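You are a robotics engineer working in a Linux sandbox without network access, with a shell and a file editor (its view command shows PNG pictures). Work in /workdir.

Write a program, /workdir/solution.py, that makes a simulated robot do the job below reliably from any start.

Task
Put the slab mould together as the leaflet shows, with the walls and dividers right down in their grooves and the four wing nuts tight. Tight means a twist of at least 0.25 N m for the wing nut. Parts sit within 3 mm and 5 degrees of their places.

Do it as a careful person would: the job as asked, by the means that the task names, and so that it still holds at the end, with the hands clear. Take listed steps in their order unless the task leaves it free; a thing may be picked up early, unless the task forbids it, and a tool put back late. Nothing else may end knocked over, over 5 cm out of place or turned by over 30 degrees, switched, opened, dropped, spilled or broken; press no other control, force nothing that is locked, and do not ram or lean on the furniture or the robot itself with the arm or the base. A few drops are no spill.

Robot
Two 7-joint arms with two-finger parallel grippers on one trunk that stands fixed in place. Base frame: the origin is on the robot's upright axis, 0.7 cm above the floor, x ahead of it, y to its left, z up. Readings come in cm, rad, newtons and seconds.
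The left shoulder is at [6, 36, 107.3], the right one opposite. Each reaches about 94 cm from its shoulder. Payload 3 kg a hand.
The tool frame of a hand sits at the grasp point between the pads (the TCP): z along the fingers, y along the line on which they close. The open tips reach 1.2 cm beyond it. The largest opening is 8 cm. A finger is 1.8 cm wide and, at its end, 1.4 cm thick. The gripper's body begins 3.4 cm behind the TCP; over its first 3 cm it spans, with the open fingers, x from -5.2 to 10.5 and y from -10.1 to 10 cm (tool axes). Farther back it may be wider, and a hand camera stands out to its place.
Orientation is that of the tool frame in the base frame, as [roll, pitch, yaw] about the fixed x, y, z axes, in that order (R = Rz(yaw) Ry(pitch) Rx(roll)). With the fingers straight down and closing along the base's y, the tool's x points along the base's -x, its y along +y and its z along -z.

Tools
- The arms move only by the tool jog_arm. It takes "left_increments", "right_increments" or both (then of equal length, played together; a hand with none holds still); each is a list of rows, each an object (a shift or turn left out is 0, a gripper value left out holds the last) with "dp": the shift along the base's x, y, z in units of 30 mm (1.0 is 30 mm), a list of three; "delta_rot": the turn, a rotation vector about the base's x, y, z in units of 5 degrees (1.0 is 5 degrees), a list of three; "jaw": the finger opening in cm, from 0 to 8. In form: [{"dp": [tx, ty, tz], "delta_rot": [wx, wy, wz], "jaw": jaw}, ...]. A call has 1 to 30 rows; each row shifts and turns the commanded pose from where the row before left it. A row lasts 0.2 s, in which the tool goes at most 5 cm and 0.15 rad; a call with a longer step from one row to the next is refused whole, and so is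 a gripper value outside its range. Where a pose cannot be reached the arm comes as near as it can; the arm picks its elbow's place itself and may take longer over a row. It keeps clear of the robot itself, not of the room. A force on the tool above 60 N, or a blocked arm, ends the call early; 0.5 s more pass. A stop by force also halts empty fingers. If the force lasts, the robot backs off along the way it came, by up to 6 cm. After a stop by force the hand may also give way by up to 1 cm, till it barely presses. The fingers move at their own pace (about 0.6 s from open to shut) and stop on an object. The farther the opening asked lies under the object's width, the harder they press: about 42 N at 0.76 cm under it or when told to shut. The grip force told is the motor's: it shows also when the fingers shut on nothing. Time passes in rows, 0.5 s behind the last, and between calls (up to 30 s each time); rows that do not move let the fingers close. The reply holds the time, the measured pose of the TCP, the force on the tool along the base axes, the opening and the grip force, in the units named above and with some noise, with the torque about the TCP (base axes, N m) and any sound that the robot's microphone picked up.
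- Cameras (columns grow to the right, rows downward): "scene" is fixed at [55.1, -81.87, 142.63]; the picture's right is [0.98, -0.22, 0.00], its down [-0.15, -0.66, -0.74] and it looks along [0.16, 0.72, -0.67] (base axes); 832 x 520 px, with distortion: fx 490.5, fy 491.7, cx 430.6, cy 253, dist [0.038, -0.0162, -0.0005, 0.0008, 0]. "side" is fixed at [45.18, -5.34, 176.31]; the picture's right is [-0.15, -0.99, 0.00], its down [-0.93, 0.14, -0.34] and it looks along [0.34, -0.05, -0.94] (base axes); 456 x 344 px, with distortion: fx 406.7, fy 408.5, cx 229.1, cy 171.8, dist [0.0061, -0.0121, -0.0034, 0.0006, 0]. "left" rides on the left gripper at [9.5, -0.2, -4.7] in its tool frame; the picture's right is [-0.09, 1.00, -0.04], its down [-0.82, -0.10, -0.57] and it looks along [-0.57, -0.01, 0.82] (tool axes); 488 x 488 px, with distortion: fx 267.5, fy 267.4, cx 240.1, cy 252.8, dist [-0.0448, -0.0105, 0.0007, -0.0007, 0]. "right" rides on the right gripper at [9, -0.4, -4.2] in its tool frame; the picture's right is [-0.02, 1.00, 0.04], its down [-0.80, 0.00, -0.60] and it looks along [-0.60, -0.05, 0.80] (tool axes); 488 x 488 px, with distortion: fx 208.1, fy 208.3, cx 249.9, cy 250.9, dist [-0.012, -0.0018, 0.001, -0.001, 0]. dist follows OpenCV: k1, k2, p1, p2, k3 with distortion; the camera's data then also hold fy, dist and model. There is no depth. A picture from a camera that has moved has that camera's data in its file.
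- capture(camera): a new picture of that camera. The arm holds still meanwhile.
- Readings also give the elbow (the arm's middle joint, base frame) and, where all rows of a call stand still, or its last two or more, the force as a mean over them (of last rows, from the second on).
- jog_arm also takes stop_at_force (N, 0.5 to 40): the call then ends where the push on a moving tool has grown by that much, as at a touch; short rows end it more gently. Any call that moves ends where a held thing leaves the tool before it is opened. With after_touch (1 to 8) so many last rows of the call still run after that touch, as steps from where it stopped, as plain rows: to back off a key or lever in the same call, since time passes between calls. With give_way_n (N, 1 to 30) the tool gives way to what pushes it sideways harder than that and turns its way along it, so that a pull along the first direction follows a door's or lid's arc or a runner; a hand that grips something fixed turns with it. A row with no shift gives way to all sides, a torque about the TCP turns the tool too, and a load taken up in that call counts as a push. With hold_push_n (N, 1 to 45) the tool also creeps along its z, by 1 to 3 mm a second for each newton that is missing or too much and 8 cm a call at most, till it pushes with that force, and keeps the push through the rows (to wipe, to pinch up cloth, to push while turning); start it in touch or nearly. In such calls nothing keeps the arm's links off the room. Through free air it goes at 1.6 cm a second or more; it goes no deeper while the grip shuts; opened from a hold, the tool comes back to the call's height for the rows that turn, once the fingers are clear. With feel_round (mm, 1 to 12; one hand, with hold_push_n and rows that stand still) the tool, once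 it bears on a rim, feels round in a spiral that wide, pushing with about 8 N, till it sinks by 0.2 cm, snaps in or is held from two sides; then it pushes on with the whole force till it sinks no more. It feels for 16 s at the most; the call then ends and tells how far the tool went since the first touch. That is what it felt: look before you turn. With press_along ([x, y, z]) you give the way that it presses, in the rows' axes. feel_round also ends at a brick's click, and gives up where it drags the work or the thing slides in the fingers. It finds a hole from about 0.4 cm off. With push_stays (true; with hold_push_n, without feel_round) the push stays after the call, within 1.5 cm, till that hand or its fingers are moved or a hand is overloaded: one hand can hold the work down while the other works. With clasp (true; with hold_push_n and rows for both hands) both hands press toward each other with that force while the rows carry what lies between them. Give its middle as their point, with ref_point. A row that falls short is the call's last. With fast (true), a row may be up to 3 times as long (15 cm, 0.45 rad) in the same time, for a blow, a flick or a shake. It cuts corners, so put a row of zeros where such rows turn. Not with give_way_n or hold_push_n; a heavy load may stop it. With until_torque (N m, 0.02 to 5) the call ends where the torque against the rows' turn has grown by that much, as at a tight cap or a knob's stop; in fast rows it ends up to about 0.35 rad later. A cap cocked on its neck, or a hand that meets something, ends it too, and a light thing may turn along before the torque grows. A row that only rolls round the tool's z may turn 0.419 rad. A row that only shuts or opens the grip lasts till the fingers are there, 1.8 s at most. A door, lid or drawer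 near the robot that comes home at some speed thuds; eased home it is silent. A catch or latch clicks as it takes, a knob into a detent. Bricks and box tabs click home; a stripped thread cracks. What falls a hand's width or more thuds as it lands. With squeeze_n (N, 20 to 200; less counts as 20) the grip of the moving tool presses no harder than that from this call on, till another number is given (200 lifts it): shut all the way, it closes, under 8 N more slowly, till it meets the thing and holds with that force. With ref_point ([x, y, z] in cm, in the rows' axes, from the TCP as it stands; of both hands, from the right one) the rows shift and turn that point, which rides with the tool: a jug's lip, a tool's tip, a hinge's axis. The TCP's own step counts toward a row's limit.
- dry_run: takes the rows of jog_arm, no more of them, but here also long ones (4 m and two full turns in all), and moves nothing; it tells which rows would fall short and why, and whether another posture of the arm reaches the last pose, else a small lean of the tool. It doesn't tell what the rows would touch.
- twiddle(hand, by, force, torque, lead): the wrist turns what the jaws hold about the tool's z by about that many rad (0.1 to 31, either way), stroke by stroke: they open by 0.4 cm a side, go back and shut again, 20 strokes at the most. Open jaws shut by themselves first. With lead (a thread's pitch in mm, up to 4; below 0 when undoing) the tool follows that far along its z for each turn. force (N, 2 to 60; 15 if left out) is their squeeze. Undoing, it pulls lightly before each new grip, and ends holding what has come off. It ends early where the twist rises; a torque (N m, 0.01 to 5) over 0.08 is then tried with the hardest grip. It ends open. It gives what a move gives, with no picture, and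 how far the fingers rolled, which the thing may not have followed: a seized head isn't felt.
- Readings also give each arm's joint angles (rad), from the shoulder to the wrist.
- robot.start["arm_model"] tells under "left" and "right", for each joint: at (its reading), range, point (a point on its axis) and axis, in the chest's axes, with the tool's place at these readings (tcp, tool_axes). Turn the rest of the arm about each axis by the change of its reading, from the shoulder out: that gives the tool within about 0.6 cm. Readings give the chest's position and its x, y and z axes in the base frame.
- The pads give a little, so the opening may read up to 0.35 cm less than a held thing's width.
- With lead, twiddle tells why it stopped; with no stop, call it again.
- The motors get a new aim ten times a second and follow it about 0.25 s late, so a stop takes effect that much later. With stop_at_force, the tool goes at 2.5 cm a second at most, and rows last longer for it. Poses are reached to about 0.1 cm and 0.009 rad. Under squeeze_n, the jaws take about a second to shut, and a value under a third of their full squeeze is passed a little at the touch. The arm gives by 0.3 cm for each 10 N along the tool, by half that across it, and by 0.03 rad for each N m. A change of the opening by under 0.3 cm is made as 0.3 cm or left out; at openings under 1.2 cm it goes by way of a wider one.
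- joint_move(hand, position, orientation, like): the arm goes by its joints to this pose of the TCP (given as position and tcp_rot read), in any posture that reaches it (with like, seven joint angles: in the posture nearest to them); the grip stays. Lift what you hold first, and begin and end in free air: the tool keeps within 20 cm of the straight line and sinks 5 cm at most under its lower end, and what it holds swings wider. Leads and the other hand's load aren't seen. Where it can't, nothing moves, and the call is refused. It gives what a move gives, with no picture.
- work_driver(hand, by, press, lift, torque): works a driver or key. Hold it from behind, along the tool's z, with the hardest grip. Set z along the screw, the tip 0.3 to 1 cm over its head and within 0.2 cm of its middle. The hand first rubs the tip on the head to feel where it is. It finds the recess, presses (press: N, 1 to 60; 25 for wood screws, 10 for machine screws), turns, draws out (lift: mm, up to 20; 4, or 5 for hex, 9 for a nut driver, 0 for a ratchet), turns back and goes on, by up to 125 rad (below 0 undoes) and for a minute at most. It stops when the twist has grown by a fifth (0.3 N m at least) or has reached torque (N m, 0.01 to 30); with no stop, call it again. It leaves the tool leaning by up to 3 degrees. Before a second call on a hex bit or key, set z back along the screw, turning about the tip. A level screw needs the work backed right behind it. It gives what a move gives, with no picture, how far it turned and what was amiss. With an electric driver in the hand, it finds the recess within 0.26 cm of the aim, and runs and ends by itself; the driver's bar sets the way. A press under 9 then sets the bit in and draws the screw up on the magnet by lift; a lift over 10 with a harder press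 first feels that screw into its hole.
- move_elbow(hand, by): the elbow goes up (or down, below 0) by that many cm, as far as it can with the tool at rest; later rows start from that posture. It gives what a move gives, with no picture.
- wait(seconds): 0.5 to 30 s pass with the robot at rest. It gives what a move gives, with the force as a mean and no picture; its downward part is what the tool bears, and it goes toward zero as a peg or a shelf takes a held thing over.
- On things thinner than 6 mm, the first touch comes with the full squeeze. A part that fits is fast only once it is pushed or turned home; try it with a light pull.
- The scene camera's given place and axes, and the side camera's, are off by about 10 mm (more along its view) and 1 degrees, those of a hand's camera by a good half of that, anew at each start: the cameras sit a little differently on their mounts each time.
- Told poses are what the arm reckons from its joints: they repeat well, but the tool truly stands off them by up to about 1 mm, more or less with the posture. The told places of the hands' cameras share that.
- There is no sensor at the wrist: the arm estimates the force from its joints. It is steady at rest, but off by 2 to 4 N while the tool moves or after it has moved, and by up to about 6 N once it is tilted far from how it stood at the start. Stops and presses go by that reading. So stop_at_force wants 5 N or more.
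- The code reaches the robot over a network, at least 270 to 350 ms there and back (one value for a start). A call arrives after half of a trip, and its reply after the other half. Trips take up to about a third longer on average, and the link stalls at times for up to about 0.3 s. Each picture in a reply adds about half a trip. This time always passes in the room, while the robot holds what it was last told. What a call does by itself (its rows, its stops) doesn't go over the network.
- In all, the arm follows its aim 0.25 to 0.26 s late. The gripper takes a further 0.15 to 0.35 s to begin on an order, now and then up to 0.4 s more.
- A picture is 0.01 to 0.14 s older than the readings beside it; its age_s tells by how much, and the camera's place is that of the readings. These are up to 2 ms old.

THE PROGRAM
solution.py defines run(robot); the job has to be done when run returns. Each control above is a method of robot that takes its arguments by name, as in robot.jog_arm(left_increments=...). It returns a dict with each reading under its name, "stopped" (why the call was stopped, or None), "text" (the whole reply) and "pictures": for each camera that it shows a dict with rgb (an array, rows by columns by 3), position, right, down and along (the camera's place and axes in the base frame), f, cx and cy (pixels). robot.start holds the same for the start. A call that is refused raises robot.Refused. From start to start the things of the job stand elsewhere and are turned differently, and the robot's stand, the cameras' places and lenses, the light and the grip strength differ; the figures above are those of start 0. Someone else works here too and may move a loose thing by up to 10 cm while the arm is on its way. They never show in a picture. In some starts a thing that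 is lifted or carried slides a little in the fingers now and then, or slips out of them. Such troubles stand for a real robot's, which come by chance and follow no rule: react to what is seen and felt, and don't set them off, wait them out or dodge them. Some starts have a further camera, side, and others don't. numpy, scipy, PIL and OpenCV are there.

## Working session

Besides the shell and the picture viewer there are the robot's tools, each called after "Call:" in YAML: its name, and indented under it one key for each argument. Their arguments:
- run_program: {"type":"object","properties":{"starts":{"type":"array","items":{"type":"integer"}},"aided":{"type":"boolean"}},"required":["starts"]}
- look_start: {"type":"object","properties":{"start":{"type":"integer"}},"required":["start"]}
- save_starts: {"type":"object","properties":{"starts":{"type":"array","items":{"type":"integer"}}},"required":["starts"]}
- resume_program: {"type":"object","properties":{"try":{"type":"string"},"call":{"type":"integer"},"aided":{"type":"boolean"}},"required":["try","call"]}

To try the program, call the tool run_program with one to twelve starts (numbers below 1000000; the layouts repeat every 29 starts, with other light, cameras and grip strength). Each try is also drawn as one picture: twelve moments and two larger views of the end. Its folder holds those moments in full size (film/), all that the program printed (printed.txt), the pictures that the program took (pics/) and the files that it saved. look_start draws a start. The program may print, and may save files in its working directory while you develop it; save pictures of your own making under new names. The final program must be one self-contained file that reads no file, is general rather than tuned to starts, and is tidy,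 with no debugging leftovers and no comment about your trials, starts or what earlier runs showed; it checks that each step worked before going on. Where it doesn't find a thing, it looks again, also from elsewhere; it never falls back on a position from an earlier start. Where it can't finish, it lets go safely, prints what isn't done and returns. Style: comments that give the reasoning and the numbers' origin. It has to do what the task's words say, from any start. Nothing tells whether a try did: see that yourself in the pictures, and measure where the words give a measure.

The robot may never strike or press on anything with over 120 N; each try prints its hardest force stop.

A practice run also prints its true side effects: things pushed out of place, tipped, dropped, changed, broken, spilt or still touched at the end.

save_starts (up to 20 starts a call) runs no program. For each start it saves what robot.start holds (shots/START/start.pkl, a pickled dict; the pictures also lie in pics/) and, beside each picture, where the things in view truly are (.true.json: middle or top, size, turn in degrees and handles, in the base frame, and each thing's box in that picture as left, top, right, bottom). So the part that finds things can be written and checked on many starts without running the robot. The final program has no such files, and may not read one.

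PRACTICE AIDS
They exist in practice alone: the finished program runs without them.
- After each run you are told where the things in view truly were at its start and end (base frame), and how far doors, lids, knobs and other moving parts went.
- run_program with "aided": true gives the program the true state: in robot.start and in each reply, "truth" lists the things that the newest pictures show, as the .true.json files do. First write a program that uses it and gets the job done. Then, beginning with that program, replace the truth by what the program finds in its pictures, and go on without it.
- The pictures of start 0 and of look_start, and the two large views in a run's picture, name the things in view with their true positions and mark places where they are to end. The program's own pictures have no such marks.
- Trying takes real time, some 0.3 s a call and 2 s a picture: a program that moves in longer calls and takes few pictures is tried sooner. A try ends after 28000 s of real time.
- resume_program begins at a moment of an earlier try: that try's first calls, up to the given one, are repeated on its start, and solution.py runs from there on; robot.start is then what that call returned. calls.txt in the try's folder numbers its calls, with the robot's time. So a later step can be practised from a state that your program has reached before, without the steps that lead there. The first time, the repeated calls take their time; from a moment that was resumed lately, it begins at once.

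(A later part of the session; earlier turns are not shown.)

```bash
cd /workdir && cat src/d_scene.py src/e_handling.py
```

```text
# --------------------------------------------------------------------------
# What stands where, and moving among it
# --------------------------------------------------------------------------

KIT = {"long wall": 2, "short wall": 2, "white divider": 2, "blue divider": 2, "clamp bar": 2, "wing nut": 4}


class Scene:
    """Both arms and everything known about the table."""

    def __init__(self, robot):
        self.robot, readings = robot, dict(robot.start)
        self.arms = left, right = Arm(robot, "left", readings), Arm(robot, "right", readings)
        left.other, right.other = right, left
        self.bench = self.mould = None
        self.fixtures, self.boards, self.loose = [], [], []
        self.placed = []   # parts that are in, posed in the mould's frame
        self.shapes, self.surveyed = {}, False

    def things(self, but=()):
        return [b for b in self.fixtures + self.boards + [self.mould] + self.loose if b is not None and b not in but]

    def clearance(self, arm, tool, opening=None, but=(), enough=2.0):
        things = self.things(but)
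        return min([body.gap(things, enough) for body in arm.bodies(tool, opening)]
                   + [thing.outside(arm.balls(tool)).min() - LINK_RADIUS for thing in things])

    def way(self, arm, start, goal, opening=None, mind_other=False):
        """A free path: up as far as needed, across and down again; or None. With
        `mind_other` it also keeps off the other arm, bowing out round it if need be."""
        level, other = max(start[2, 3], goal[2, 3]), arm.other.pose
        room = min(3.0, arm.room(start, other) - 0.5)
        if mind_other and arm.room(goal, other) < room:
            return None
        away = unit(((start + goal)[:3, 3] / 2 - other[:3, 3]) * (1, 1, 0))
        for bow, height in itertools.product((0, 6, 14) if mind_other else (0,), (-np.inf, *(level + np.arange(0, 17, 2)))):
            up, over = (shifted(p, max(0, height - p[2, 3]) * Z) for p in (start, goal))
            across = [up] + arm.route(up, over)
            if bow:
                middle = shifted(across[len(across) // 2], bow * away)
                across = [up] + arm.route(up, middle) + arm.route(middle, over)
            checked = [up] + across[:0:-1] + [between(a, b, 0.5) for a, b in zip(across, across[1:])]
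            # The corners come twice, so that the lagging arm does not cut them.
            path = arm.route(start, up) + across + [over] + arm.route(over, goal)
            if (all(arm.reaches(p, 0.6) for p in across)
                    and all(self.clearance(arm, p, opening, enough=1.5) >= 1.5 for p in checked)
                    and not (mind_other and any(arm.room(p, other) < room for p in path))):
                return path
        return None

    def travel(self, arm, goal, opening=None, tries=3):
        arm.aim, widest = arm.pose, max(arm.opening, opening or 0)
        if np.all(np.less(apart(arm.aim, goal), (0.3, 1.5))) and (opening is None or abs(opening - arm.opening) < 0.1):
            return
        path = self.way(arm, arm.aim, goal, widest, True)
        if path is None and not arm.other.load:
            retreat = self.way(arm.other, arm.other.pose, self.rest(arm.other), None, True)
            if retreat:
                self.park(arm.other)
                path = self.way(arm, arm.aim, goal, widest, True)
        if path is None:
            raise Trouble(f"no free way for the {arm.name} hand")
        # The fingers change their opening only once the hand is out in the free.
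        free = next(k for k, tool in enumerate(path) if self.clearance(arm, tool, widest, enough=1.5) >= 1.5)
        stopped = arm.follow(path, jaw=opening, jaw_row=min(free + 1, len(path) - 1))
        # The arm at times reports a block while it swings its elbow round, with nothing in its way.
        if stopped and tries > 1 and "blocked" in stopped and np.linalg.norm(arm.read("ft_force")) < 8:
            self.travel(arm, goal, opening, tries - 1)
        elif stopped or apart(arm.pose, goal)[0] > 1.0:
            raise Trouble(f"the {arm.name} hand did not arrive: {stopped}")
        arm.aim = arm.pose

    def rest(self, arm):
        """A pose out of the other arm's way: near the trunk, as far out as the room allows."""
        for out in (50, 45, 40) if self.bench else ():
            tool = hand_pose((45, arm.side * out, arm.shoulder[2] - 8))
            if self.bench.room.outside(apply(tool, box(20, 22, (-25, 0)))).min() > 3:
                return tool
        return hand_pose((47, arm.side * 34, arm.shoulder[2] - 8))

    def park(self, arm):
        if apart(arm.pose, self.rest(arm))[0] > 2:
            self.travel(arm, self.rest(arm))

    def look_at(self, arm, sights):
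        """Pictures for (target, yaw, dip, distance) sights, each from as near that
        pose as the arm safely gets; one that it can't get near is left out."""
        views = []
        for sight in sights:
            wanted = arm.watching(*sight)
            home = unit((self.rest(arm)[:3, 3] * (1.3, 0.6, 1) - wanted[:3, 3]) * (1, 1, 0.5))
            for tool in (shifted(wanted, back * home) for back in range(16)):
                if arm.reaches(tool, 1.5) and self.clearance(arm, tool, 8) >= 2 and self.way(arm, arm.pose, tool, 8):
                    self.travel(arm, tool, 8)
                    views.append(arm.look())
                    break
        return views

    def find_base(self):
        """Find the base and, on its floor, the kit's size and both cameras' true mounts."""
        left, right = self.arms
        hands = left.shoulder[2] - 8
        views = {left: [], right: []}
        self.park(right)
        for asides in ((18, 2), (28, 10, -6)):
            views[left] += self.look_at(left, [((75, y, hands - 26), 0, 62, 36) for y in asides])
            rough = find_floor(views[left], np.arange(hands - 38, hands - 12, 2.0))
            if rough is not None:
                break
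        else:
            raise Trouble("the base was not found")
        # Until the parts are known, keep above the studs, the highest thing of the kit.
        self.fixtures = [Body("ceiling", Shape([box(200, 200, (-9, STUD_TOP))], spacing=500), rough)]
        floors = []
        for arm in self.arms:
            # The mount shows only against changes of the hand's yaw, lean and distance.
            sights = [(rough[:3, 3], arm.side * yaw, dip, distance) for yaw, dip, distance in
                      ((40, 55, 25), (0, 33, 27), (-30, 60, 20), (-40, 88, 25), (-90, 40, 25), (-140, 65, 27))]
            views[arm] += self.look_at(arm, sights)
            floors.append(calibrate(views[arm], floors[0].pose if floors else rough))
            self.park(arm)
        scale = np.mean([floor.shape.scale for floor in floors])
        self.shapes = {kind: Shape(SOLIDS[kind], scale, 0.25 if kind == "wing nut" else 0.5) for kind in SIZES}
        self.mould = Body("base", self.shapes["base"], between(floors[0].pose, floors[1].pose, 0.5))
        return views[left] + views[right]

    def sweep(self, arm, asides):
        """Pictures of one half of the table, from its front and from over its middle."""
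        front, across = self.bench.axes[:, 0], self.bench.axes[:, 1] * arm.side
        spots = [self.bench.middle + aside * across for aside in asides]
        views = self.look_at(arm, [(spot - 9 * front, 0, 68, 30) for spot in spots]
                             + [(spot + 2 * front, 180, 85, 26) for spot in spots[::-1]])
        self.park(arm)
        return views

    def survey(self):
        views = self.find_base()
        self.bench = Bench(views, self.mould)
        self.fixtures = self.fixtures + self.bench.fixtures
        swept = [view for arm in self.arms for view in self.sweep(arm, (17, 28, 39))]
        self.bench = Bench(views + swept, self.mould)
        self.fixtures, self.boards = self.bench.fixtures, self.bench.boards(swept, self.mould)
        self.update(swept)
        self.surveyed = True

    def missing(self):
        known = [b.kind for b in self.loose + self.placed + [arm.load for arm in self.arms if arm.load]]
        return [kind for kind, count in KIT.items() for _ in range(count - known.count(kind))]

    def update(self, views):
        """Forget the parts that these pictures show gone, and search for all that are missing."""
        log('update',[(b.kind[:7],round(float(colour_share(b, views, self.things(), unseen=9)),2)) for b in self.loose]) #D
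        self.loose = [b for b in self.loose if colour_share(b, views, self.things(), unseen=1.0) > 0.4]
        grid, supports = Grid((72, 0), (32, 72), 0.25), self.bench.height + np.array([0, BOARD])
        for kind in self.missing():
            finder = find_nut if kind == "wing nut" else find_slab
            found = finder(Body(kind, self.shapes[kind], None), views, self.things(), self.bench, grid, supports)
            log('  found',kind,found and (found.centre.round(2),round(heading(found.pose[:3,0])),found.pose[2,:3])) #D
            if found:
                self.loose.append(found)

    def search_table(self):
        """Look the whole table over again."""
        views = [view for arm in self.arms for view in self.sweep(arm, (5, 17, 29, 41))]
        self.locate_mould(views)
        self.boards = self.bench.boards(views, self.mould)
        self.update(views)

    def locate_mould(self, views, others=()):
        """The mould stands loose on the table, so it is measured anew whenever it matters."""
        others = self.loose + list(others)
        for wide in (False, True):
            mould = self.mould.at(self.mould.pose)
            if wide:
                mould.pose = find_mould(mould, views, others)
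            hunt(mould, views, others, (0.5, 0.5, 0, 0, 0, 2))
            refine({mould: (0.3, 0.3, 0.05, 0, 0, 1)}, views, others, trim=ARM_ERROR)
            log('mould',(inverse(self.mould.pose)@mould.pose)[:3,3],edge_share(mould, views, others)) #D
            if edge_share(mould, views, others) > 0.5:
                self.mould.pose = mould.pose
                return
        raise Trouble("the mould is not where it was")

    def inspect(self, arm, part):
        """Look at a part from near by; returns the pictures."""
        yaw = wrapped(2 * heading(part.pose[:3, 0])) / 2
        if part.kind == "wing nut":
            sights = [(part.centre, arm.side * way, dip, 18) for way, dip in ((30, 60), (-30, 85), (-100, 60))]
        else:
            distance = 12 + 0.45 * part.shape.size[0]
            sights = [(part.centre, yaw + arm.side * way, dip, distance) for way, dip in ((0, 62), (-90, 92), (-90, 66))]
        views = self.look_at(arm, sights)
        self.update(views)
        if part in self.loose and len(views) > 1:
            others = self.things(but=[part])
            if part.kind == "wing nut":
                found, merit = fit_nut(part, part.centre, views, others)
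                log('nut fit',merit,merit>0 and (found.centre-part.centre,found.pose[2,:3])) #D
                part.pose = found.pose if merit > 0 else part.pose
            else:
                _b=part.pose #D
                hunt(part, views, others, (1.0, *resting(part, 0.15, 0.5)[1:]))
                refine({part: resting(part)}, views, others, reaches=(3, 2, 2))
                log('slab fit',(inverse(_b)@part.pose)[:3,3],edge_share(part,views,others)) #D
        return views

    def add_to_mould(self, kind, slot):
        self.placed.append(Body(kind, self.shapes[kind], slot))
        solids = [apply(b.pose, corners) for b in self.placed for corners in b.shape.solids]
        self.mould.shape = Shape(self.shapes["base"].solids + solids)


# --------------------------------------------------------------------------
# Picking up and setting down
# --------------------------------------------------------------------------

# `grasp` is the tool's pose in the part's frame, `goal` the pose the part is to get.
Plan = collections.namedtuple("Plan", "cost arm part grasp opening goal")


def grasps(part):
    """Grasps from above as (cost, grasp), the plainest first."""
    low, high = part.corners[:, 2].min(), part.corners[:, 2].max()
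    if part.kind == "wing nut":
        # Over the middle of the wings' outer edges, down to just above the support.
        centre, offsets, depths = apply(part.pose, 0.2 * Z), (0,), (9,)
        yaws = [quarter + off for quarter in range(0, 360, 90) for off in (0, -15, 15, -30, 30)]
    else:
        reach = part.shape.size[0] / 2 - 0.6
        centre, offsets, depths, yaws = part.centre, np.linspace(-reach, reach, 2 * int(reach / 1.2) + 1), (1.2, 0.3), (0, 180)
    flat = part.kind != "wing nut" and high - low < 2   # leaning pads would hold it by a corner only
    leans = (0, -10, 10, -20, 20) if flat else (0, -10, 10, -20, 20, -28, 28, -36, -44)
    frame, found = pose((*centre[:2], 0), turn(heading(part.pose[:3, 0]) * Z)), []
    for offset, yaw, lean, depth in itertools.product(offsets, yaws, leans, depths[:1] if flat else depths):
        tips = 1.2 * np.cos(np.radians(lean)) + 0.9 * abs(np.sin(np.radians(lean)))
        tool = frame @ hand_pose((offset, 0, max(high - depth, low + tips + 0.2)), yaw, lean)
        cost = (0.3 * abs(offset) + 0.08 * offset ** 2 + (0.2 if flat else 0.08) * abs(lean)
                + 0.15 * abs(wrapped(4 * yaw) / 4) + (depth < 1))
        found.append((cost, inverse(part.pose) @ tool))
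    return sorted(found, key=lambda f: f[0])


def span(part, grasp):
    """The opening at which the pads meet the part."""
    return 2 * abs(apply(inverse(grasp), part.shape.corners)[:, 1]).max()


def strain(arm, tool):
    """A cost that grows as the arm nears full stretch or a roll stop; infinite out of reach."""
    if not (arm.reaches(tool) and arm.reaches(shifted(tool, 9 * Z))):
        return np.inf
    spare, _, roll = arm.posture(tool)[:3]
    return max(0.0, 3.0 - spare) + max(0.0, abs(roll - arm.roll_range.mean()) - 100) / 50


class Handler(Scene):
    """Plans and does the moves that bring a part from one place to another."""

    def hand_gap(self, arm, tool, opening, part):
        """Room around the fingers at this pose. The bulk of the hand, whose
        place is less sure, needs 0.5 more."""
        fingers, *bulk = gripper(tool, opening)
        things = self.things(but=[part])
        return min(fingers.gap(things), *(b.gap(things, 1.5) - 0.5 for b in bulk),
                   *(thing.outside(arm.balls(tool)).min() - LINK_RADIUS for thing in things))

    def plan(self, part, arms, goals, allowed=lambda grasp: True):
        """The cheapest way to bring the part to one of the (cost, pose) goals, or None."""
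        best = Plan(np.inf, *[None] * 5)
        for (cost, grasp), arm in itertools.product(grasps(part), arms):
            tool = part.pose @ grasp
            if cost >= best.cost or not allowed(grasp):
                continue
            cost += strain(arm, tool)
            ends = sorted(((cost + extra + strain(arm, goal @ grasp), k) for k, (extra, goal) in enumerate(goals)
                           if cost + extra < best.cost))
            if not ends or ends[0][0] >= best.cost or min(b.gap([part]) for b in gripper(tool, 8)[1:]) < 0.4:
                continue
            # Share the free room between the fingers' insides and outsides.
            play = next((p for p in (0.7, 0.45, 0.3, 0.2, 0.12)
                         if self.hand_gap(arm, tool, span(part, grasp) + 2 * p, part) >= min(p, 0.3) - 0.05), None)
            if play is None:
                continue
            opening = span(part, grasp) + 2 * play
            for total, k in ends[:12]:
                if total + 1.2 / play < best.cost and self.hand_gap(arm, goals[k][1] @ grasp, opening, part) > 0:
                    best = Plan(total + 1.2 / play, arm, part, grasp, opening, goals[k][1])
                    break
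        return best if best.arm else None

    def pick(self, plan):
        arm, part = plan.arm, plan.part
        tool = part.pose @ plan.grasp
        log('pick',arm.name,part.kind,pp(tool),'off',plan.grasp[:3,3],'open',plan.opening,'cost',plan.cost) #D
        rise = part.corners[:, 2].max() + 2.5 - tool[2, 3]
        self.travel(arm, shifted(tool, rise * Z), plan.opening)
        arm.settle(shifted(tool, rise * Z))
        # Someone may have moved the part while the hand was on its way.
        there = colour_share(part, [arm.look()], self.things(), unseen=1.0)
        log('  there',there,'opening',arm.opening) #D
        if there < 0.4:
            self.loose.remove(part)
            raise Trouble(f"the {part.kind} has moved")
        left = arm.lower(rise)
        if left > 0.3:
            raise Trouble(f"the fingers met something above the {part.kind}")
        if np.ptp(part.corners[:, 2]) < 1.8 and abs(part.pose[2, 2]) < 0.5:
            # What lies on its side is gripped very low: find the support by touch.
            arm.lower(0.5, 0.1, 5.0)
            arm.lift(0.06)
        arm.grip(0.0)
        log('  left',left,'grip',arm.opening,'span',span(part,plan.grasp),'dz',arm.pose[2,3]-tool[2,3],arm.read('ft_force')) #D
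        # The pads give, so the opening reads up to 0.35 under the true width.
        slack = 1.2 if part.kind == "wing nut" else 0.4
        if not max(0.15, span(part, plan.grasp) - slack) < arm.opening < span(part, plan.grasp) + 0.25:
            arm.grip(plan.opening)
            raise Trouble(f"the fingers missed the {part.kind}")
        self.loose.remove(part)
        # Closing centres the part and lines it up; along the pads it stays as it stood.
        held = inverse(plan.grasp)
        held[[0, 2], 3] = (inverse(arm.pose) @ part.pose)[[0, 2], 3]
        arm.load, arm.load_width, arm.load_origin = part.at(held), arm.opening, part.pose

    def check_load(self, arm):
        if arm.opening < max(0.12, arm.load_width - 0.5):
            kind, arm.load = arm.load.kind, None
            raise Trouble(f"the {kind} slipped out of the fingers")

    def carry(self, arm, goal):
        self.travel(arm, goal @ inverse(arm.load.pose))
        self.check_load(arm)

    def release(self, arm):
        """Let go of the load and rise clear of it; returns it where it was left."""
        part, arm.load = arm.load.at(arm.pose @ arm.load.pose), None
        arm.grip(min(8.0, arm.opening + 1.2))
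        arm.lift(part.corners[:, 2].max() + 3 - arm.pose[2, 3])
        return part

    def set_down(self, arm, goal):
        self.carry(arm, shifted(goal, 2 * Z))
        left = arm.lower(3.8, 0.25, 5.0)
        log('  set down',pp(arm.pose),'left',left-1.8,arm.read('ft_force')) #D
        arm.lift(0.05)
        self.loose.append(self.release(arm))

    def free_spots(self, arm, part, avoid=()):
        """Middles of plain, level patches on the table or a board with room for the part,
        as (point, yaw), the roomiest first."""
        across = arm.side * self.bench.axes[:, 1]
        near = self.bench.middle - 12 * self.bench.axes[:, 0]
        views = self.look_at(arm, [(near + aside * across, 0, 70, 28) for aside in (18, 30, 42)])
        self.update(views)
        grid, found = Grid(near[:2] + 28 * across[:2], (18, 30), 0.5), []
        things = [b for b in self.things(but=[part]) if b.kind not in ("table", "board")] + list(avoid)
        patch = Grid((0, 0), np.maximum(part.shape.size[:2] / 2 + 0.5, 2.2), 0.5).points(0).reshape(-1, 3)
        for rise in (0, BOARD):
            cells = grid.points(self.bench.height + rise)
            plain = grid.agreed(grid.layers(views, "plain", cells[0, 0, 2], things), 0.4, least=1) > 0.5
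            green = grid.agreed(grid.layers(views, "table", cells[0, 0, 2], things), 0.5, least=1) > 0.5
            plain &= (green == (rise == 0)) & (self.bench.inside(cells) > 1.5)
            spots = cells[::3, ::3][plain[::3, ::3]]
            for yaw in range(0, 180, 30):
                covers = spots[:, None] + patch @ turn(yaw * Z).T
                for spot, cover in zip(spots, covers):
                    if grid.lookup(plain, cover).all() and strain(arm, hand_pose(spot + 3 * (X + Z))) == 0:
                        room = min(b.outside(cover[::3] + 0.5 * Z).min() * (3 if b.kind == "wing nut" else 1) for b in things)
                        found.append((min(room, 10) - 0.05 * np.linalg.norm(spot - part.centre), spot, yaw))
        spots = []
        for room, spot, yaw in sorted(found, key=lambda f: -f[0]):
            if room > 0.5 and len(spots) < 6 and all(np.linalg.norm(spot - other) > 4 for other, _ in spots):
                spots.append((spot, yaw))
        log('free spots',len(found),spots) #D
        return spots

    def resting_goals(self, part, spots, upright):
        """(cost, pose) goals that put the part on one of the spots, upright or as it lies."""
        if part.kind != "wing nut":
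            yaws, tips = (0, 180), (0,)
        else:
            # The hand can't lean through a full quarter turn near the table, but a nut
            # let go up to 25 degrees from upright drops onto its foot (it topples at 40).
            yaws, tips = range(0, 360, 30), ((0, -10, 10, -18, 18, -25, 25) if upright else (90,))
        goals = []
        for (rank, (spot, spot_yaw)), yaw, tip in itertools.product(enumerate(spots), yaws, tips):
            rotation = turn((spot_yaw + yaw) * Z) @ turn(tip * X)
            goals.append((0.3 * rank + 0.25 * abs(tip) * upright,
                          pose(spot - (part.shape.corners @ rotation[2]).min() * Z, rotation)))
        return goals

    def move_aside(self, part, avoid=()):
        """Bring a part to a place with room around it, standing a nut up if that can be done."""
        arm = self.nearest_arm(part.centre)
        spots = self.free_spots(arm, part, avoid)
        self.inspect(arm, part)
        if part not in self.loose:
            raise Trouble(f"the {part.kind} has moved")
        plan = self.plan(part, [arm], self.resting_goals(part, spots, True),
                         lambda grasp: part.pose[2, 2] > 0.9 or abs(grasp[2, 1]) < 0.1)
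        plan = plan or self.plan(part, [arm], self.resting_goals(part, spots, False))
        if plan is None:
            raise Trouble(f"found no way to move the {part.kind}")
        log('aside',part.kind,'to',plan.goal[:3,3],plan.goal[2,:3]) #D
        self.pick(plan)
        self.set_down(arm, plan.goal)

    def shove(self, part):
        """Push a standing slab 3.5 along itself, so that its end juts out past a
        neighbour that stands too near for a finger. Returns whether there was a way to."""
        low, options = part.corners[:, 2].min(), []
        for arm, way, yaw, lean, aside in itertools.product(self.arms, (0, 180), (0, 90, 180, 270), (0, 20), (0, -0.5, 0.5, -1, 1)):
            frame = pose((*part.centre[:2], low), turn((heading(part.pose[:3, 0]) + way) * Z))
            half_depth, half_width = (1.5, 0.9) if yaw % 180 else (1.2, 1.4)   # of the shut fingertips
            start = frame @ hand_pose((-part.shape.size[0] / 2 - half_depth - 0.7, aside, 4.0), yaw, lean)
            push = frame[:3, 0] * 3.5
            tools = [shifted(start, share * push) for share in (0, 0.6, 1.2)]
            if abs(aside) < half_width - 0.3 and all(self.hand_gap(arm, tool, 0, part) > 0.25 for tool in tools):
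                hits = [b for b in self.things(but=[part]) if part.at(shifted(part.pose, push)).gap([b]) < 0.05]
                options.append((sum(strain(arm, tool) for tool in tools) + abs(aside) + 0.1 * lean
                                + sum(3 if b.kind == "wing nut" else np.inf for b in hits), arm, tools, push))
        cost, arm, tools, push = min(options, key=lambda o: o[0], default=(np.inf,) * 4)
        log('shove',part.kind,cost,cost<np.inf and pp(tools[0])) #D
        if cost == np.inf:
            return False
        self.travel(arm, shifted(tools[0], 5 * Z), 0)
        if arm.lower(5) < 0.3:
            arm.slide(tools[-1], 0.3, stop_at_force=10)
            part.pose = shifted(part.pose, push * ramp(apart(arm.pose, tools[0])[0], 0.7, 4.2))
            arm.slide(shifted(arm.aim, -0.2 * push))
        arm.lift(5)
        return True

    def nearest_arm(self, point):
        return min(self.arms, key=lambda arm: np.linalg.norm(point - arm.shoulder))
```

```bash
cd /workdir && cat src/f_job.py
```

```text
# --------------------------------------------------------------------------
# The assembly
# --------------------------------------------------------------------------

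# The leaflet's steps in order. Each part's place in the mould as (x, y, z, yaw),
# with the walls' grooves facing inward, and how far it slides down into it.
WALL_TOP = 5.6 - GROOVE_DEPTH
BAR_TOP = WALL_TOP + 1.3
STEPS = (("long wall", [(0, -8.25, WALL_TOP - 2.8, 0), (0, 8.25, WALL_TOP - 2.8, 180)], GROOVE_DEPTH),
         ("short wall", [(11.25, 0, WALL_TOP - 2.8, 90), (-11.25, 0, WALL_TOP - 2.8, -90)], 5.6),
         ("white divider", [(0, y, 2.45, 0) for y in (-2.617, 2.617)], WALL_TOP),
         ("blue divider", [(x, 0, 2.45, 90) for x in (-3.617, 3.617)], WALL_TOP),
         ("clamp bar", [(x, 0, WALL_TOP + 0.65, 90) for x in (-11.25, 11.25)], STUD_TOP - WALL_TOP),
         ("wing nut", [(x, y, BAR_TOP + 1.05, 0) for x, y in STUDS], STUD_TOP - BAR_TOP))
PITCH = 0.1          # of an M6 thread
TIGHT = 0.45         # N m: the 0.25 asked for, with a margin for the arm's estimate of it
HALF_TURN = pose(rotation=turn(180 * Z))


class Job(Handler):
    base_in_reach = False

    def slots(self, kind):
        """The places for this kind of part that are still empty, in the mould's frame."""
        places = next(places for name, places, _ in STEPS if name == kind)
        slots = [pose(np.multiply(place[:3], self.shapes[kind].scale), turn(place[3] * Z)) for place in places]
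        return [slot for slot in slots if all(apart(slot, b.pose)[0] > 0.1 for b in self.placed)]

    def travel_in(self, kind):
        return next(depth for name, _, depth in STEPS if name == kind) * self.shapes[kind].scale

    # ---- Bringing the base within reach

    def overreach(self, base):
        """By how much the hardest of the empty places lies beyond easy reach."""
        worst = -np.inf
        for kind, arms, slot in self.duties:
            place, beyond = base @ slot, []
            for arm in arms:
                way = (place[:3, 3] - arm.shoulder)[:2]
                # Gripping a long part off its middle, or leaning along it, gains about 6.
                gain = 0 if kind == "wing nut" else 6 * abs(unit(way) @ place[:2, 0])
                beyond.append(np.linalg.norm(way) - gain - (arm.upper + arm.fore + arm.offset - 3))
            worst = max(worst, min(beyond))
        return worst

    def plan_pull(self):
        """Where to slide the base, and the parts that lie in its way."""
        self.duties = [(kind, self.arms if kind == "wing nut" else
                        {self.nearest_arm(b.centre) for b in self.loose if b.kind == kind} or self.arms, slot)
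                       for kind in KIT for slot in self.slots(kind)]
        start, shape = self.mould.pose, self.shapes["base"]
        rim = shape.points[shape.points[:, 2] < shape.low[2] + 0.01][::2] + 0.4 * Z

        def outline_gap(body, path):
            """Distance, seen from above, from the moving base to a body."""
            points = np.concatenate([apply(inverse(p), body.points) for p in path])
            return (abs(points[:, :2]) - shape.high[:2]).max(1).min()

        options = []
        for back, aside, spin in itertools.product(range(-2, 21), range(-12, 13, 2), range(-20, 21, 5)):
            goal = pose(start[:3, 3] + (-back, aside, 0), turn(spin * Z) @ start[:3, :3])
            # It may jut over the table's edge only so far that pressing a wall in can't tip it.
            jut = -self.bench.inside(apply(goal, np.array([11.25 * X, -11.25 * X, 8.25 * Y, -8.25 * Y]) * shape.scale)).min()
            if jut < 2.5:
                beyond = self.overreach(goal)
                options.append((max(0, beyond + 1) + 4 * max(0, beyond - 0.8) + 0.5 * max(0, jut + 2)
                                + 0.03 * np.hypot(back, aside) + 0.02 * abs(spin), goal))
        best = (np.inf, start, [])
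        for cost, goal in sorted(options, key=lambda o: o[0]):
            if cost >= best[0]:
                break
            path = [between(start, goal, share) for share in np.linspace(0.2, 1, 5)]
            for body in self.boards + [b for b in self.fixtures if b.kind == "leaflet"]:
                cost += 3 * max(0, min(0.7, outline_gap(body, [start])) - outline_gap(body, path))
            blocking = [b for b in self.loose if outline_gap(b, path) < min(0.5, outline_gap(b, [start]) - 0.1)]
            cost += sum({"wing nut": 1.0, "clamp bar": 2.5}.get(b.kind, 8.0) for b in blocking)
            if cost < best[0]:
                best = (cost, goal, blocking)
        log('pull',start[:2,3],'->',best[1][:2,3],'spin',apart(start,best[1])[1],'cost',best[0],'beyond',self.overreach(best[1]),'inside',self.bench.inside(best[1][:3,3]),[b.kind for b in best[2]]) #D
        return best[1:]

    def pull_base(self):
        """Slide the base nearer by its two front studs, one in each hand."""
        goal, blocking = self.plan_pull()
        if apart(self.mould.pose, goal)[0] < 2.5 and self.overreach(self.mould.pose) < max(0.5, self.overreach(goal) + 0.5):
            self.base_in_reach = True
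            return
        if blocking:
            self.move_aside(blocking[0], [self.mould.at(between(self.mould.pose, goal, share)) for share in (0.5, 1)])
            return
        left, right = self.arms
        start = self.mould.pose
        self.locate_mould(self.look_at(right, [(self.mould.centre, yaw, 55, 27) for yaw in (0, 70)]))
        if apart(start, self.mould.pose)[0] > 1:
            return
        start = self.mould.pose
        studs = apply(start, np.array([(x, y, STUD_TOP) for x, y in STUDS]) * self.shapes["base"].scale)
        studs = sorted(sorted(studs, key=lambda s: s[0])[:2], key=lambda s: -s[1])
        yaw = heading(studs[1] - studs[0])
        holds = {left: hand_pose(studs[0] - 2.6 * Z, yaw), right: hand_pose(studs[1] - 2.6 * Z, yaw + 180)}
        for arm in (right, left):
            self.travel(arm, shifted(holds[arm], 6 * Z), 2.5)
        for arm in self.arms:
            if arm.lower(6, 0.5) > 0.3:
                raise Trouble("the fingers met something above a stud")
        for arm in self.arms:
            arm.grip(0.0)
        if all(0.25 < arm.opening < 0.9 for arm in self.arms):
            motions = [between(start, goal, k / 25) @ inverse(start) for k in range(1, 26)]
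            rows = {arm.name + "_increments": arm.rows([motion @ arm.aim for motion in motions]) for arm in self.arms}
            # It slides with under 10 N; much more means that it has run into something.
            left.readings.update(self.robot.jog_arm(**rows, stop_at_force=20))
            log('pulled',left.readings['stopped'],[a.read('ft_force') for a in self.arms]) #D
            ends = [arm.pose[:3, 3] for arm in self.arms]
            spin = turn((heading(ends[1] - ends[0]) - yaw) * Z)
            self.mould.pose = pose((np.mean(ends, 0) - spin @ np.mean(studs, 0)) * (1, 1, 0), spin) @ start
        for arm in self.arms:
            arm.aim = arm.pose
            arm.grip(2.5)
        for arm in self.arms:
            arm.lift(6)
        self.park(right)
        self.locate_mould(self.look_at(left, [(self.mould.centre, yaw, 55, 27) for yaw in (-90, -20)]))
        self.base_in_reach = apart(self.mould.pose, goal)[0] < 1.5

    # ---- Walls, dividers and bars

    def vantage(self, arm, goal, highest):
        """The pose from which the other hand best sees what the holding hand's camera,
        which looks along the load, can't: how the load has slid and tipped in the grip."""
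        watcher, depth = arm.other, self.travel_in(arm.load.kind)
        part = arm.load.at(shifted(goal, (depth - 0.5) * Z))
        tools = [shifted(goal, rise * Z) @ inverse(arm.load.pose) for rise in (depth, 0, highest + 1)]
        best, least = None, np.inf
        for yaw, dip in itertools.product(range(0, 360, 15), (22, 36, 50)):
            for distance in (21, 24, 27, 30, 34, 39):
                tool = watcher.watching(part.centre - 1.5 * Z, yaw, dip, distance)
                if (watcher.reaches(tool, 1.5) and all(watcher.room(tool, t) > 4 for t in tools)
                        and self.clearance(watcher, tool, 8) >= 2):
                    points, _, _, gradients = watcher.imagine(tool, tools[0]).edges(part, self.things())
                    levers = leverage(part.pose, points, gradients)[:, [0, 2, 4]]
                    # What counts is the doubt at the part's ends, where a degree is about 0.2 cm.
                    doubt = np.diag(np.linalg.inv(levers.T @ levers + np.eye(3))) @ (1, 1, 0.2 ** 2)
                    if doubt < least:
                        best, least = tool, doubt
                    break
        if best is None:
            raise Trouble("the other hand finds no place to watch from")
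        log('vantage',pp(best),least**.5) #D
        return best

    def measure(self, arm, part):
        """Where a part in or under the hand is, from both hands' cameras. The mould is
        fitted in the same pictures, so that the arms' and cameras' own errors cancel."""
        views = near, far = arm.look(), arm.other.look()
        self.locate_mould([far], [part])
        seen_from_afar = self.mould.pose
        hunt(self.mould, [near], self.loose + [part], (0.1, 0.1, 0.07, 0, 0, 0.2))
        far.told = self.mould.pose @ inverse(seen_from_afar) @ far.told
        refine({self.mould: (0.1, 0.1, 0.05, 0, 0, 0.3)}, views, self.loose + [part], trim=CAMERA_ERROR)
        # Between flat pads a part can only slide and swivel; a large slip has to prove itself.
        fits = []
        for slip, handicap in ((0.1, 0.0), (0.6, 0.06)):
            fit = part.at(part.pose)
            hunt(fit, views, self.things(), (slip, 0.04, slip, 0, 10 * slip, 0))
            refine({fit: (0.2, 0.05, 0.2, 0.02, 1, 0.1)}, views, self.things(), reaches=(3, 2, 2))
            fits.append((edge_share(fit, views, self.things()) - handicap, fit))
        share, fit = max(fits, key=lambda f: f[0])
        _d=inverse(part.pose)@fit.pose; log('   in hand',_d[:3,3],rotvec_of(_d[:3,:3]),'shares',[round(float(f[0]),2) for f in fits],'arms',self.mould.centre-seen_from_afar[:3,3],'views',[v.index for v in views]); NOTES.setdefault('fits',[]).append(([(v.index,v.trim,v.told) for v in views],part.kind,fit.pose,self.mould.pose,[(b.kind,b.pose) for b in self.placed],part.pose)) #D
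        if share < 0.3:
            raise Trouble(f"can't make out the {part.kind}")
        return fit

    def measure_load(self, arm, slot):
        """The load's pose in its slot's frame."""
        self.check_load(arm)
        part = self.measure(arm, arm.load.at(arm.pose @ arm.load.pose))
        slip = inverse(arm.pose @ arm.load.pose) @ part.pose
        arm.load.pose = nudged(arm.load.pose, np.r_[slip[:3, 3] * (1, 0, 1), rotvec_of(slip[:3, :3]) * Y])
        arm.aim = arm.pose
        return inverse(self.mould.pose @ slot) @ part.pose

    def insert(self, arm, slot):
        """Line the load up over its slot, work it in and press it home."""
        kind, depth = arm.load.kind, self.travel_in(arm.load.kind)
        ends = np.outer((-0.5, 0.5), arm.load.shape.size * X)

        def tool_at(height):
            """The tool's pose that holds the load square and this far above its seat."""
            seat = self.mould.pose @ slot
            return seat @ pose(height * Z) @ inverse(seat @ offset) @ arm.pose

        # Till the mould has been seen again the load stays above its studs.
        over_studs = self.shapes["base"].high[2] + 1.2 - arm.load.at(slot).corners[:, 2].min()
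        vantage = self.vantage(arm, self.mould.pose @ slot, over_studs)
        if self.way(arm.other, arm.other.pose, vantage, 8, True):
            self.travel(arm.other, vantage, 8)
        self.carry(arm, shifted(self.mould.pose @ slot, over_studs * Z))
        self.travel(arm.other, vantage, 8)
        for width in (0.15, 0.22, 0.3):
            for _ in range(4):
                offset = self.measure_load(arm, slot)
                log('  hover error',offset[:3,3]-(depth+.6)*Z,rotvec_of(offset[:3,:3])) #D
                if abs(apply(offset, ends) - ends - (depth + 0.6) * Z).max() < 0.3:
                    break
                arm.slide(tool_at(depth + 0.6), 0.5, stop_at_force=10)
            # An end that catches on the rim swivels the part under less force than
            # the arm can feel, so the cameras check that both ends have entered.
            for sweep in (width, 1.4 * width, 1.4 * width):
                entry = tool_at(depth - 0.2)
                arm.slide(shifted(entry, max(0, arm.aim[2, 3] - entry[2, 3] - 0.4) * Z), 0.3, stop_at_force=20)
                arm.wiggle(entry, self.mould.pose @ slot, sweep, min(0.5, depth - 0.2), stop_at_force=25)
                _f=arm.read('ft_force') #D
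                offset = self.measure_load(arm, slot)
                sunk = depth - apply(offset, ends)[:, 2]
                log('  entered',sunk,'off',offset[:2,3],rotvec_of(offset[:3,:3]),_f) #D
                if sunk.min() > 0.3:
                    break
            home = tool_at(0)
            if sunk.min() > 0.3 and self.press_home(arm, home, self.mould.pose @ slot):
                break
            arm.lift(home[2, 3] + depth + 0.8 - arm.aim[2, 3])
        else:
            raise Trouble(f"the {kind} does not go in")
        part = self.measure(arm, self.release(arm).at(self.mould.pose @ slot))
        _d=inverse(self.mould.pose@slot)@part.pose; log('  SEATED',kind,_d[:3,3],rotvec_of(_d[:3,:3])) #D
        if abs(apply(inverse(self.mould.pose @ slot) @ part.pose, ends) - ends).max() > 0.3:
            self.loose.append(part)
            raise Trouble(f"the {kind} is not in its place")
        self.add_to_mould(kind, slot)

    def press_home(self, arm, home, seat):
        """Push an entered part down, easing it past whatever stops it on the way
        (the dividers' slots meet at half depth). Returns whether it got right down."""
        for sweep, push in ((0.12, 8), (0.2, 8), (0.28, 12), (0.2, 20)):
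            arm.slide(shifted(home, (arm.aim[2, 3] - home[2, 3]) * Z), stop_at_force=20)
            arm.lower(arm.aim[2, 3] - home[2, 3] + 0.7, 0.3, push + 4)
            log('  pressed',arm.pose[2,3]-home[2,3],arm.read('ft_force')) #D
            if arm.pose[2, 3] - home[2, 3] < 0.2:
                return True
            arm.wiggle(arm.aim, seat, sweep, 0, hold_push_n=push)
            arm.aim = arm.pose
            log('  eased',arm.pose[2,3]-home[2,3],arm.read('ft_force')) #D
        return arm.pose[2, 3] - home[2, 3] < 0.2

    def fit_slab(self, kind):
        """Put in one more wall, divider or bar."""
        turns = [pose()] if "wall" in kind else [pose(), HALF_TURN]
        slots = [slot @ half for slot in self.slots(kind) for half in turns]

        def plans(parts):
            """Each part's best plan for each place, costed with what that leaves to its twin."""
            table = {(part, k): self.plan(part, self.arms, [(0, self.mould.pose @ slot) for slot in slots[k:k + len(turns)]])
                     for part in parts for k in range(0, len(slots), len(turns))}
            log('plans',[(k,p and round(p.cost,1)) for (_,k),p in table.items()]) #D
            return [plan._replace(cost=plan.cost + 0.7 * min([twin.cost if twin else 30 for (other, j), twin in table.items()
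                                                              if other is not part and j != k], default=0))
                    for (part, k), plan in table.items() if plan]

        parts = self.loose_parts(kind)
        plan = min(plans(parts), key=lambda p: p.cost, default=None)
        part = plan.part if plan else parts[0]
        self.inspect(plan.arm if plan else self.nearest_arm(part.centre), part)
        if part not in self.loose:
            return
        plan = min((p for p in plans(self.loose_parts(kind)) if p.part is part), key=lambda p: p.cost, default=None)
        crowded = part.gap([b for b in self.loose if b is not part and b.kind != "wing nut"], 3) < 2
        if crowded and kind != "clamp bar" and (plan is None or plan.cost > 12) and self.shove(part):
            return
        if plan is None:
            self.regrip(part)
            return
        slot = min(slots, key=lambda s: sum(apart(self.mould.pose @ s, plan.goal)))
        self.pick(plan)
        self.insert(plan.arm, slot)

    def regrip(self, part):
        """Where no one grip suits both the part and its place, put it down on the way.
        The mould's floor, or for a bar the walls' tops, is level and in both hands' reach."""
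        height, yaws = (WALL_TOP, (90, 270)) if part.kind == "clamp bar" else (0, (0, 180, 20, 200, -20, 160))
        goals = [self.mould.pose @ pose((x, 0, height * part.shape.scale + part.shape.size[2] / 2), turn(yaw * Z))
                 for x in (0, -1.5, 1.5) for yaw in yaws]
        goals = [(0.1 * rank, goal) for rank, goal in enumerate(goals)
                 if part.at(shifted(goal, 0.6 * Z)).gap(self.things(but=[part])) > 0.5]
        plan = None if "divider" in part.kind else self.plan(part, self.arms, goals)
        if plan is None:
            self.move_aside(part)
        else:
            self.pick(plan)
            self.set_down(plan.arm, plan.goal)

    def loose_parts(self, kind):
        if self.missing() and not any(b.kind == kind for b in self.loose):
            self.search_table()
        parts = [b for b in self.loose if b.kind == kind]
        if not parts:
            raise Trouble(f"no {kind} is to be seen")
        return parts

    # ---- Wing nuts

    def stroke_start(self, arm, at):
        """The hand over a point, wound up so that a half turn ends as far past mid-roll."""
        return hand_pose(at, heading(at - arm.shoulder) + arm.roll_range.mean() + 90)

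    def spin(self, arm, angle, drop=0.0, **options):
        """Turn about the upright; clockwise, which tightens, for an angle above 0."""
        count = int(abs(angle) / 23) + 1   # a row that only rolls may turn 24 degrees
        return arm.follow([pose(arm.aim[:3, 3] - drop * k / count * Z, turn(-angle * k / count * Z) @ arm.aim[:3, :3])
                           for k in range(1, count + 1)], **options)

    def start_nut(self, arm, slot):
        """Set the held nut on its stud and turn it till the thread holds it."""
        top = slot @ pose(self.travel_in("wing nut") * Z)

        def over_stud(rise):
            """The tool's pose with the nut's foot this far above the stud's tip."""
            centre = (self.mould.pose @ top)[:3, 3] + rise * Z
            tool = self.stroke_start(arm, centre)
            return shifted(tool, centre - apply(tool, arm.load.centre))

        # Seen from three sides in the very posture of the job, the arm's errors cancel.
        self.travel(arm, over_stud(2.5) @ HALF_TURN)
        views = []
        for angle in (0, -90, -90):
            if angle:
                self.spin(arm, angle)
            views.append(arm.look())
            views[-1].hands.append(arm.load.at(arm.pose @ arm.load.pose))
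        self.check_load(arm)
        self.locate_mould(views)
        for feel in (0, 3, 5):
            arm.settle(over_stud(0.5))
            z0 = arm.pose[2, 3] - 0.5 #D
            arm.lower(1.2, 0.15, 5.0)
            log('  on stud',arm.pose[2,3]-z0,arm.read('ft_force')) #D
            if feel:
                arm.send([{}] * 2, hold_push_n=8, feel_round=feel)
                arm.aim = arm.pose
                log('  felt',arm.pose[:3,3]-over_stud(0)[:3,3],arm.readings['text'][:400]) #D
            self.spin(arm, 180, hold_push_n=6)
            arm.aim = arm.pose
            log('  turned',arm.pose[2,3]-z0,arm.read('ft_force'),arm.read('wrist_torque'),arm.opening) #D
            # A nut whose thread has taken holds against a light pull.
            height = arm.pose[2, 3]
            arm.slide(shifted(arm.aim, 0.6 * Z), 0.1, stop_at_force=7)
            log('  pulled',arm.pose[2,3]-height,arm.read('ft_force'),arm.opening) #D
            self.check_load(arm)
            if arm.pose[2, 3] - height < 0.25:
                return
            arm.lift(0.5)
            self.spin(arm, -180)
        raise Trouble("the nut does not take the thread")

    def run_down(self, arm):
        """Turn the started nut by half turns till it is tight."""
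        for _ in range(30):
            # The wings, 3.6 across, have to pass between the open fingers.
            arm.grip(4.6)
            self.spin(arm, -180)
            arm.grip(0.0)
            before = arm.read("wrist_torque")[2] #D
            _w=arm.opening #D
            stopped = self.spin(arm, 180, PITCH / 2, until_torque=TIGHT)
            log('  stroke',_,pp(arm.pose),'%.2f'%arm.pose[2,3],_w,arm.opening,arm.read('ft_force'),before,arm.read('wrist_torque')) #D
            if stopped:
                arm.force(); log('  rest',arm.read('wrist_torque')) #D
                return
        raise Trouble("the nut does not get tight")

    def fit_nut(self):
        """Take one nut a step further: stand it up, pass it across, or screw it on."""
        def by_hub(grasp):
            return grasp[2, 2] < -0.999 and abs(grasp[0, 0]) > 0.95

        def on_studs(slots):
            return [(0, self.mould.pose @ slot @ pose(1.2 * Z, turn(yaw * Z))) for slot in slots for yaw in (0, 90, 180, 270)]

        def plan_for(nut):
            if nut.pose[2, 2] < 0.9:
                return None
            # Where no arm reaches both the nut and a stud, it changes hands on a clamp bar.
            bars = [(20, self.mould.pose @ b.pose @ pose((x, 0, (b.shape.size[2] + nut.shape.size[2]) / 2), turn(yaw * Z)))
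                    for b in self.placed if b.kind == "clamp bar" for x in (-4, 0, 4) for yaw in (0, 180)]
            bars = [(cost + sum(strain(arm, hand_pose(goal[:3, 3] + 4 * X)) for arm in self.arms), goal) for cost, goal in bars]
            return self.plan(nut, self.arms, on_studs(self.slots("wing nut")) + bars, by_hub)

        nuts = self.loose_parts("wing nut")
        plan = min(filter(None, map(plan_for, nuts)), key=lambda p: p.cost, default=None)
        if plan is None:
            self.move_aside(nuts[0])
            return
        self.inspect(plan.arm, plan.part)
        plan = plan_for(plan.part) if plan.part in self.loose else None
        if plan is None:
            return
        arm = plan.arm
        slot = min(self.slots("wing nut"), key=lambda s: apart(self.mould.pose @ s, plan.goal)[0])
        self.pick(plan)
        if apart(self.mould.pose @ slot, plan.goal)[0] > 3:
            self.set_down(arm, plan.goal)
            return
        self.park(arm.other)
        self.start_nut(arm, slot)
        self.run_down(arm)
        nut = self.release(arm)
        self.add_to_mould("wing nut", pose(slot[:3, 3], turn(heading((inverse(self.mould.pose) @ nut.pose)[:3, 0]) * Z)))

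    # ---- The whole job

    def recover(self):
        """After trouble: put down what is still held and rise clear."""
        for arm in self.arms:
            arm.aim = arm.pose
            if arm.load and arm.opening < max(0.12, arm.load_width - 0.5):
                arm.load = None
            if arm.load:
                self.park(arm.other)
                self.set_down(arm, arm.load_origin)

    def persist(self, step, done, tries):
        """Repeat a step till it is done, recovering from trouble on the way."""
        for _ in range(tries):
            if done():
                return
            try:
                checkpoint(self,getattr(step,'__name__',getattr(step,'args',''))) #D
                self.recover()
                step()
            except (Trouble, self.robot.Refused) as trouble:
                print("Trying again:", trouble)
                log('TROUBLE',trouble); self.troubles=getattr(self,'troubles',0)+1 #D
                if self.troubles>MAX_TROUBLES: raise RuntimeError('too many troubles') #D
        if not done():
            raise Trouble("gave up after repeated tries")

    def assemble(self):
        self.persist(self.survey, lambda: self.surveyed, 3)
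        self.persist(self.pull_base, lambda: self.base_in_reach, 10)
        for kind, places, _ in STEPS:
            step = self.fit_nut if kind == "wing nut" else functools.partial(self.fit_slab, kind)
            self.persist(step, lambda: not self.slots(kind), 7 * len(places))
```

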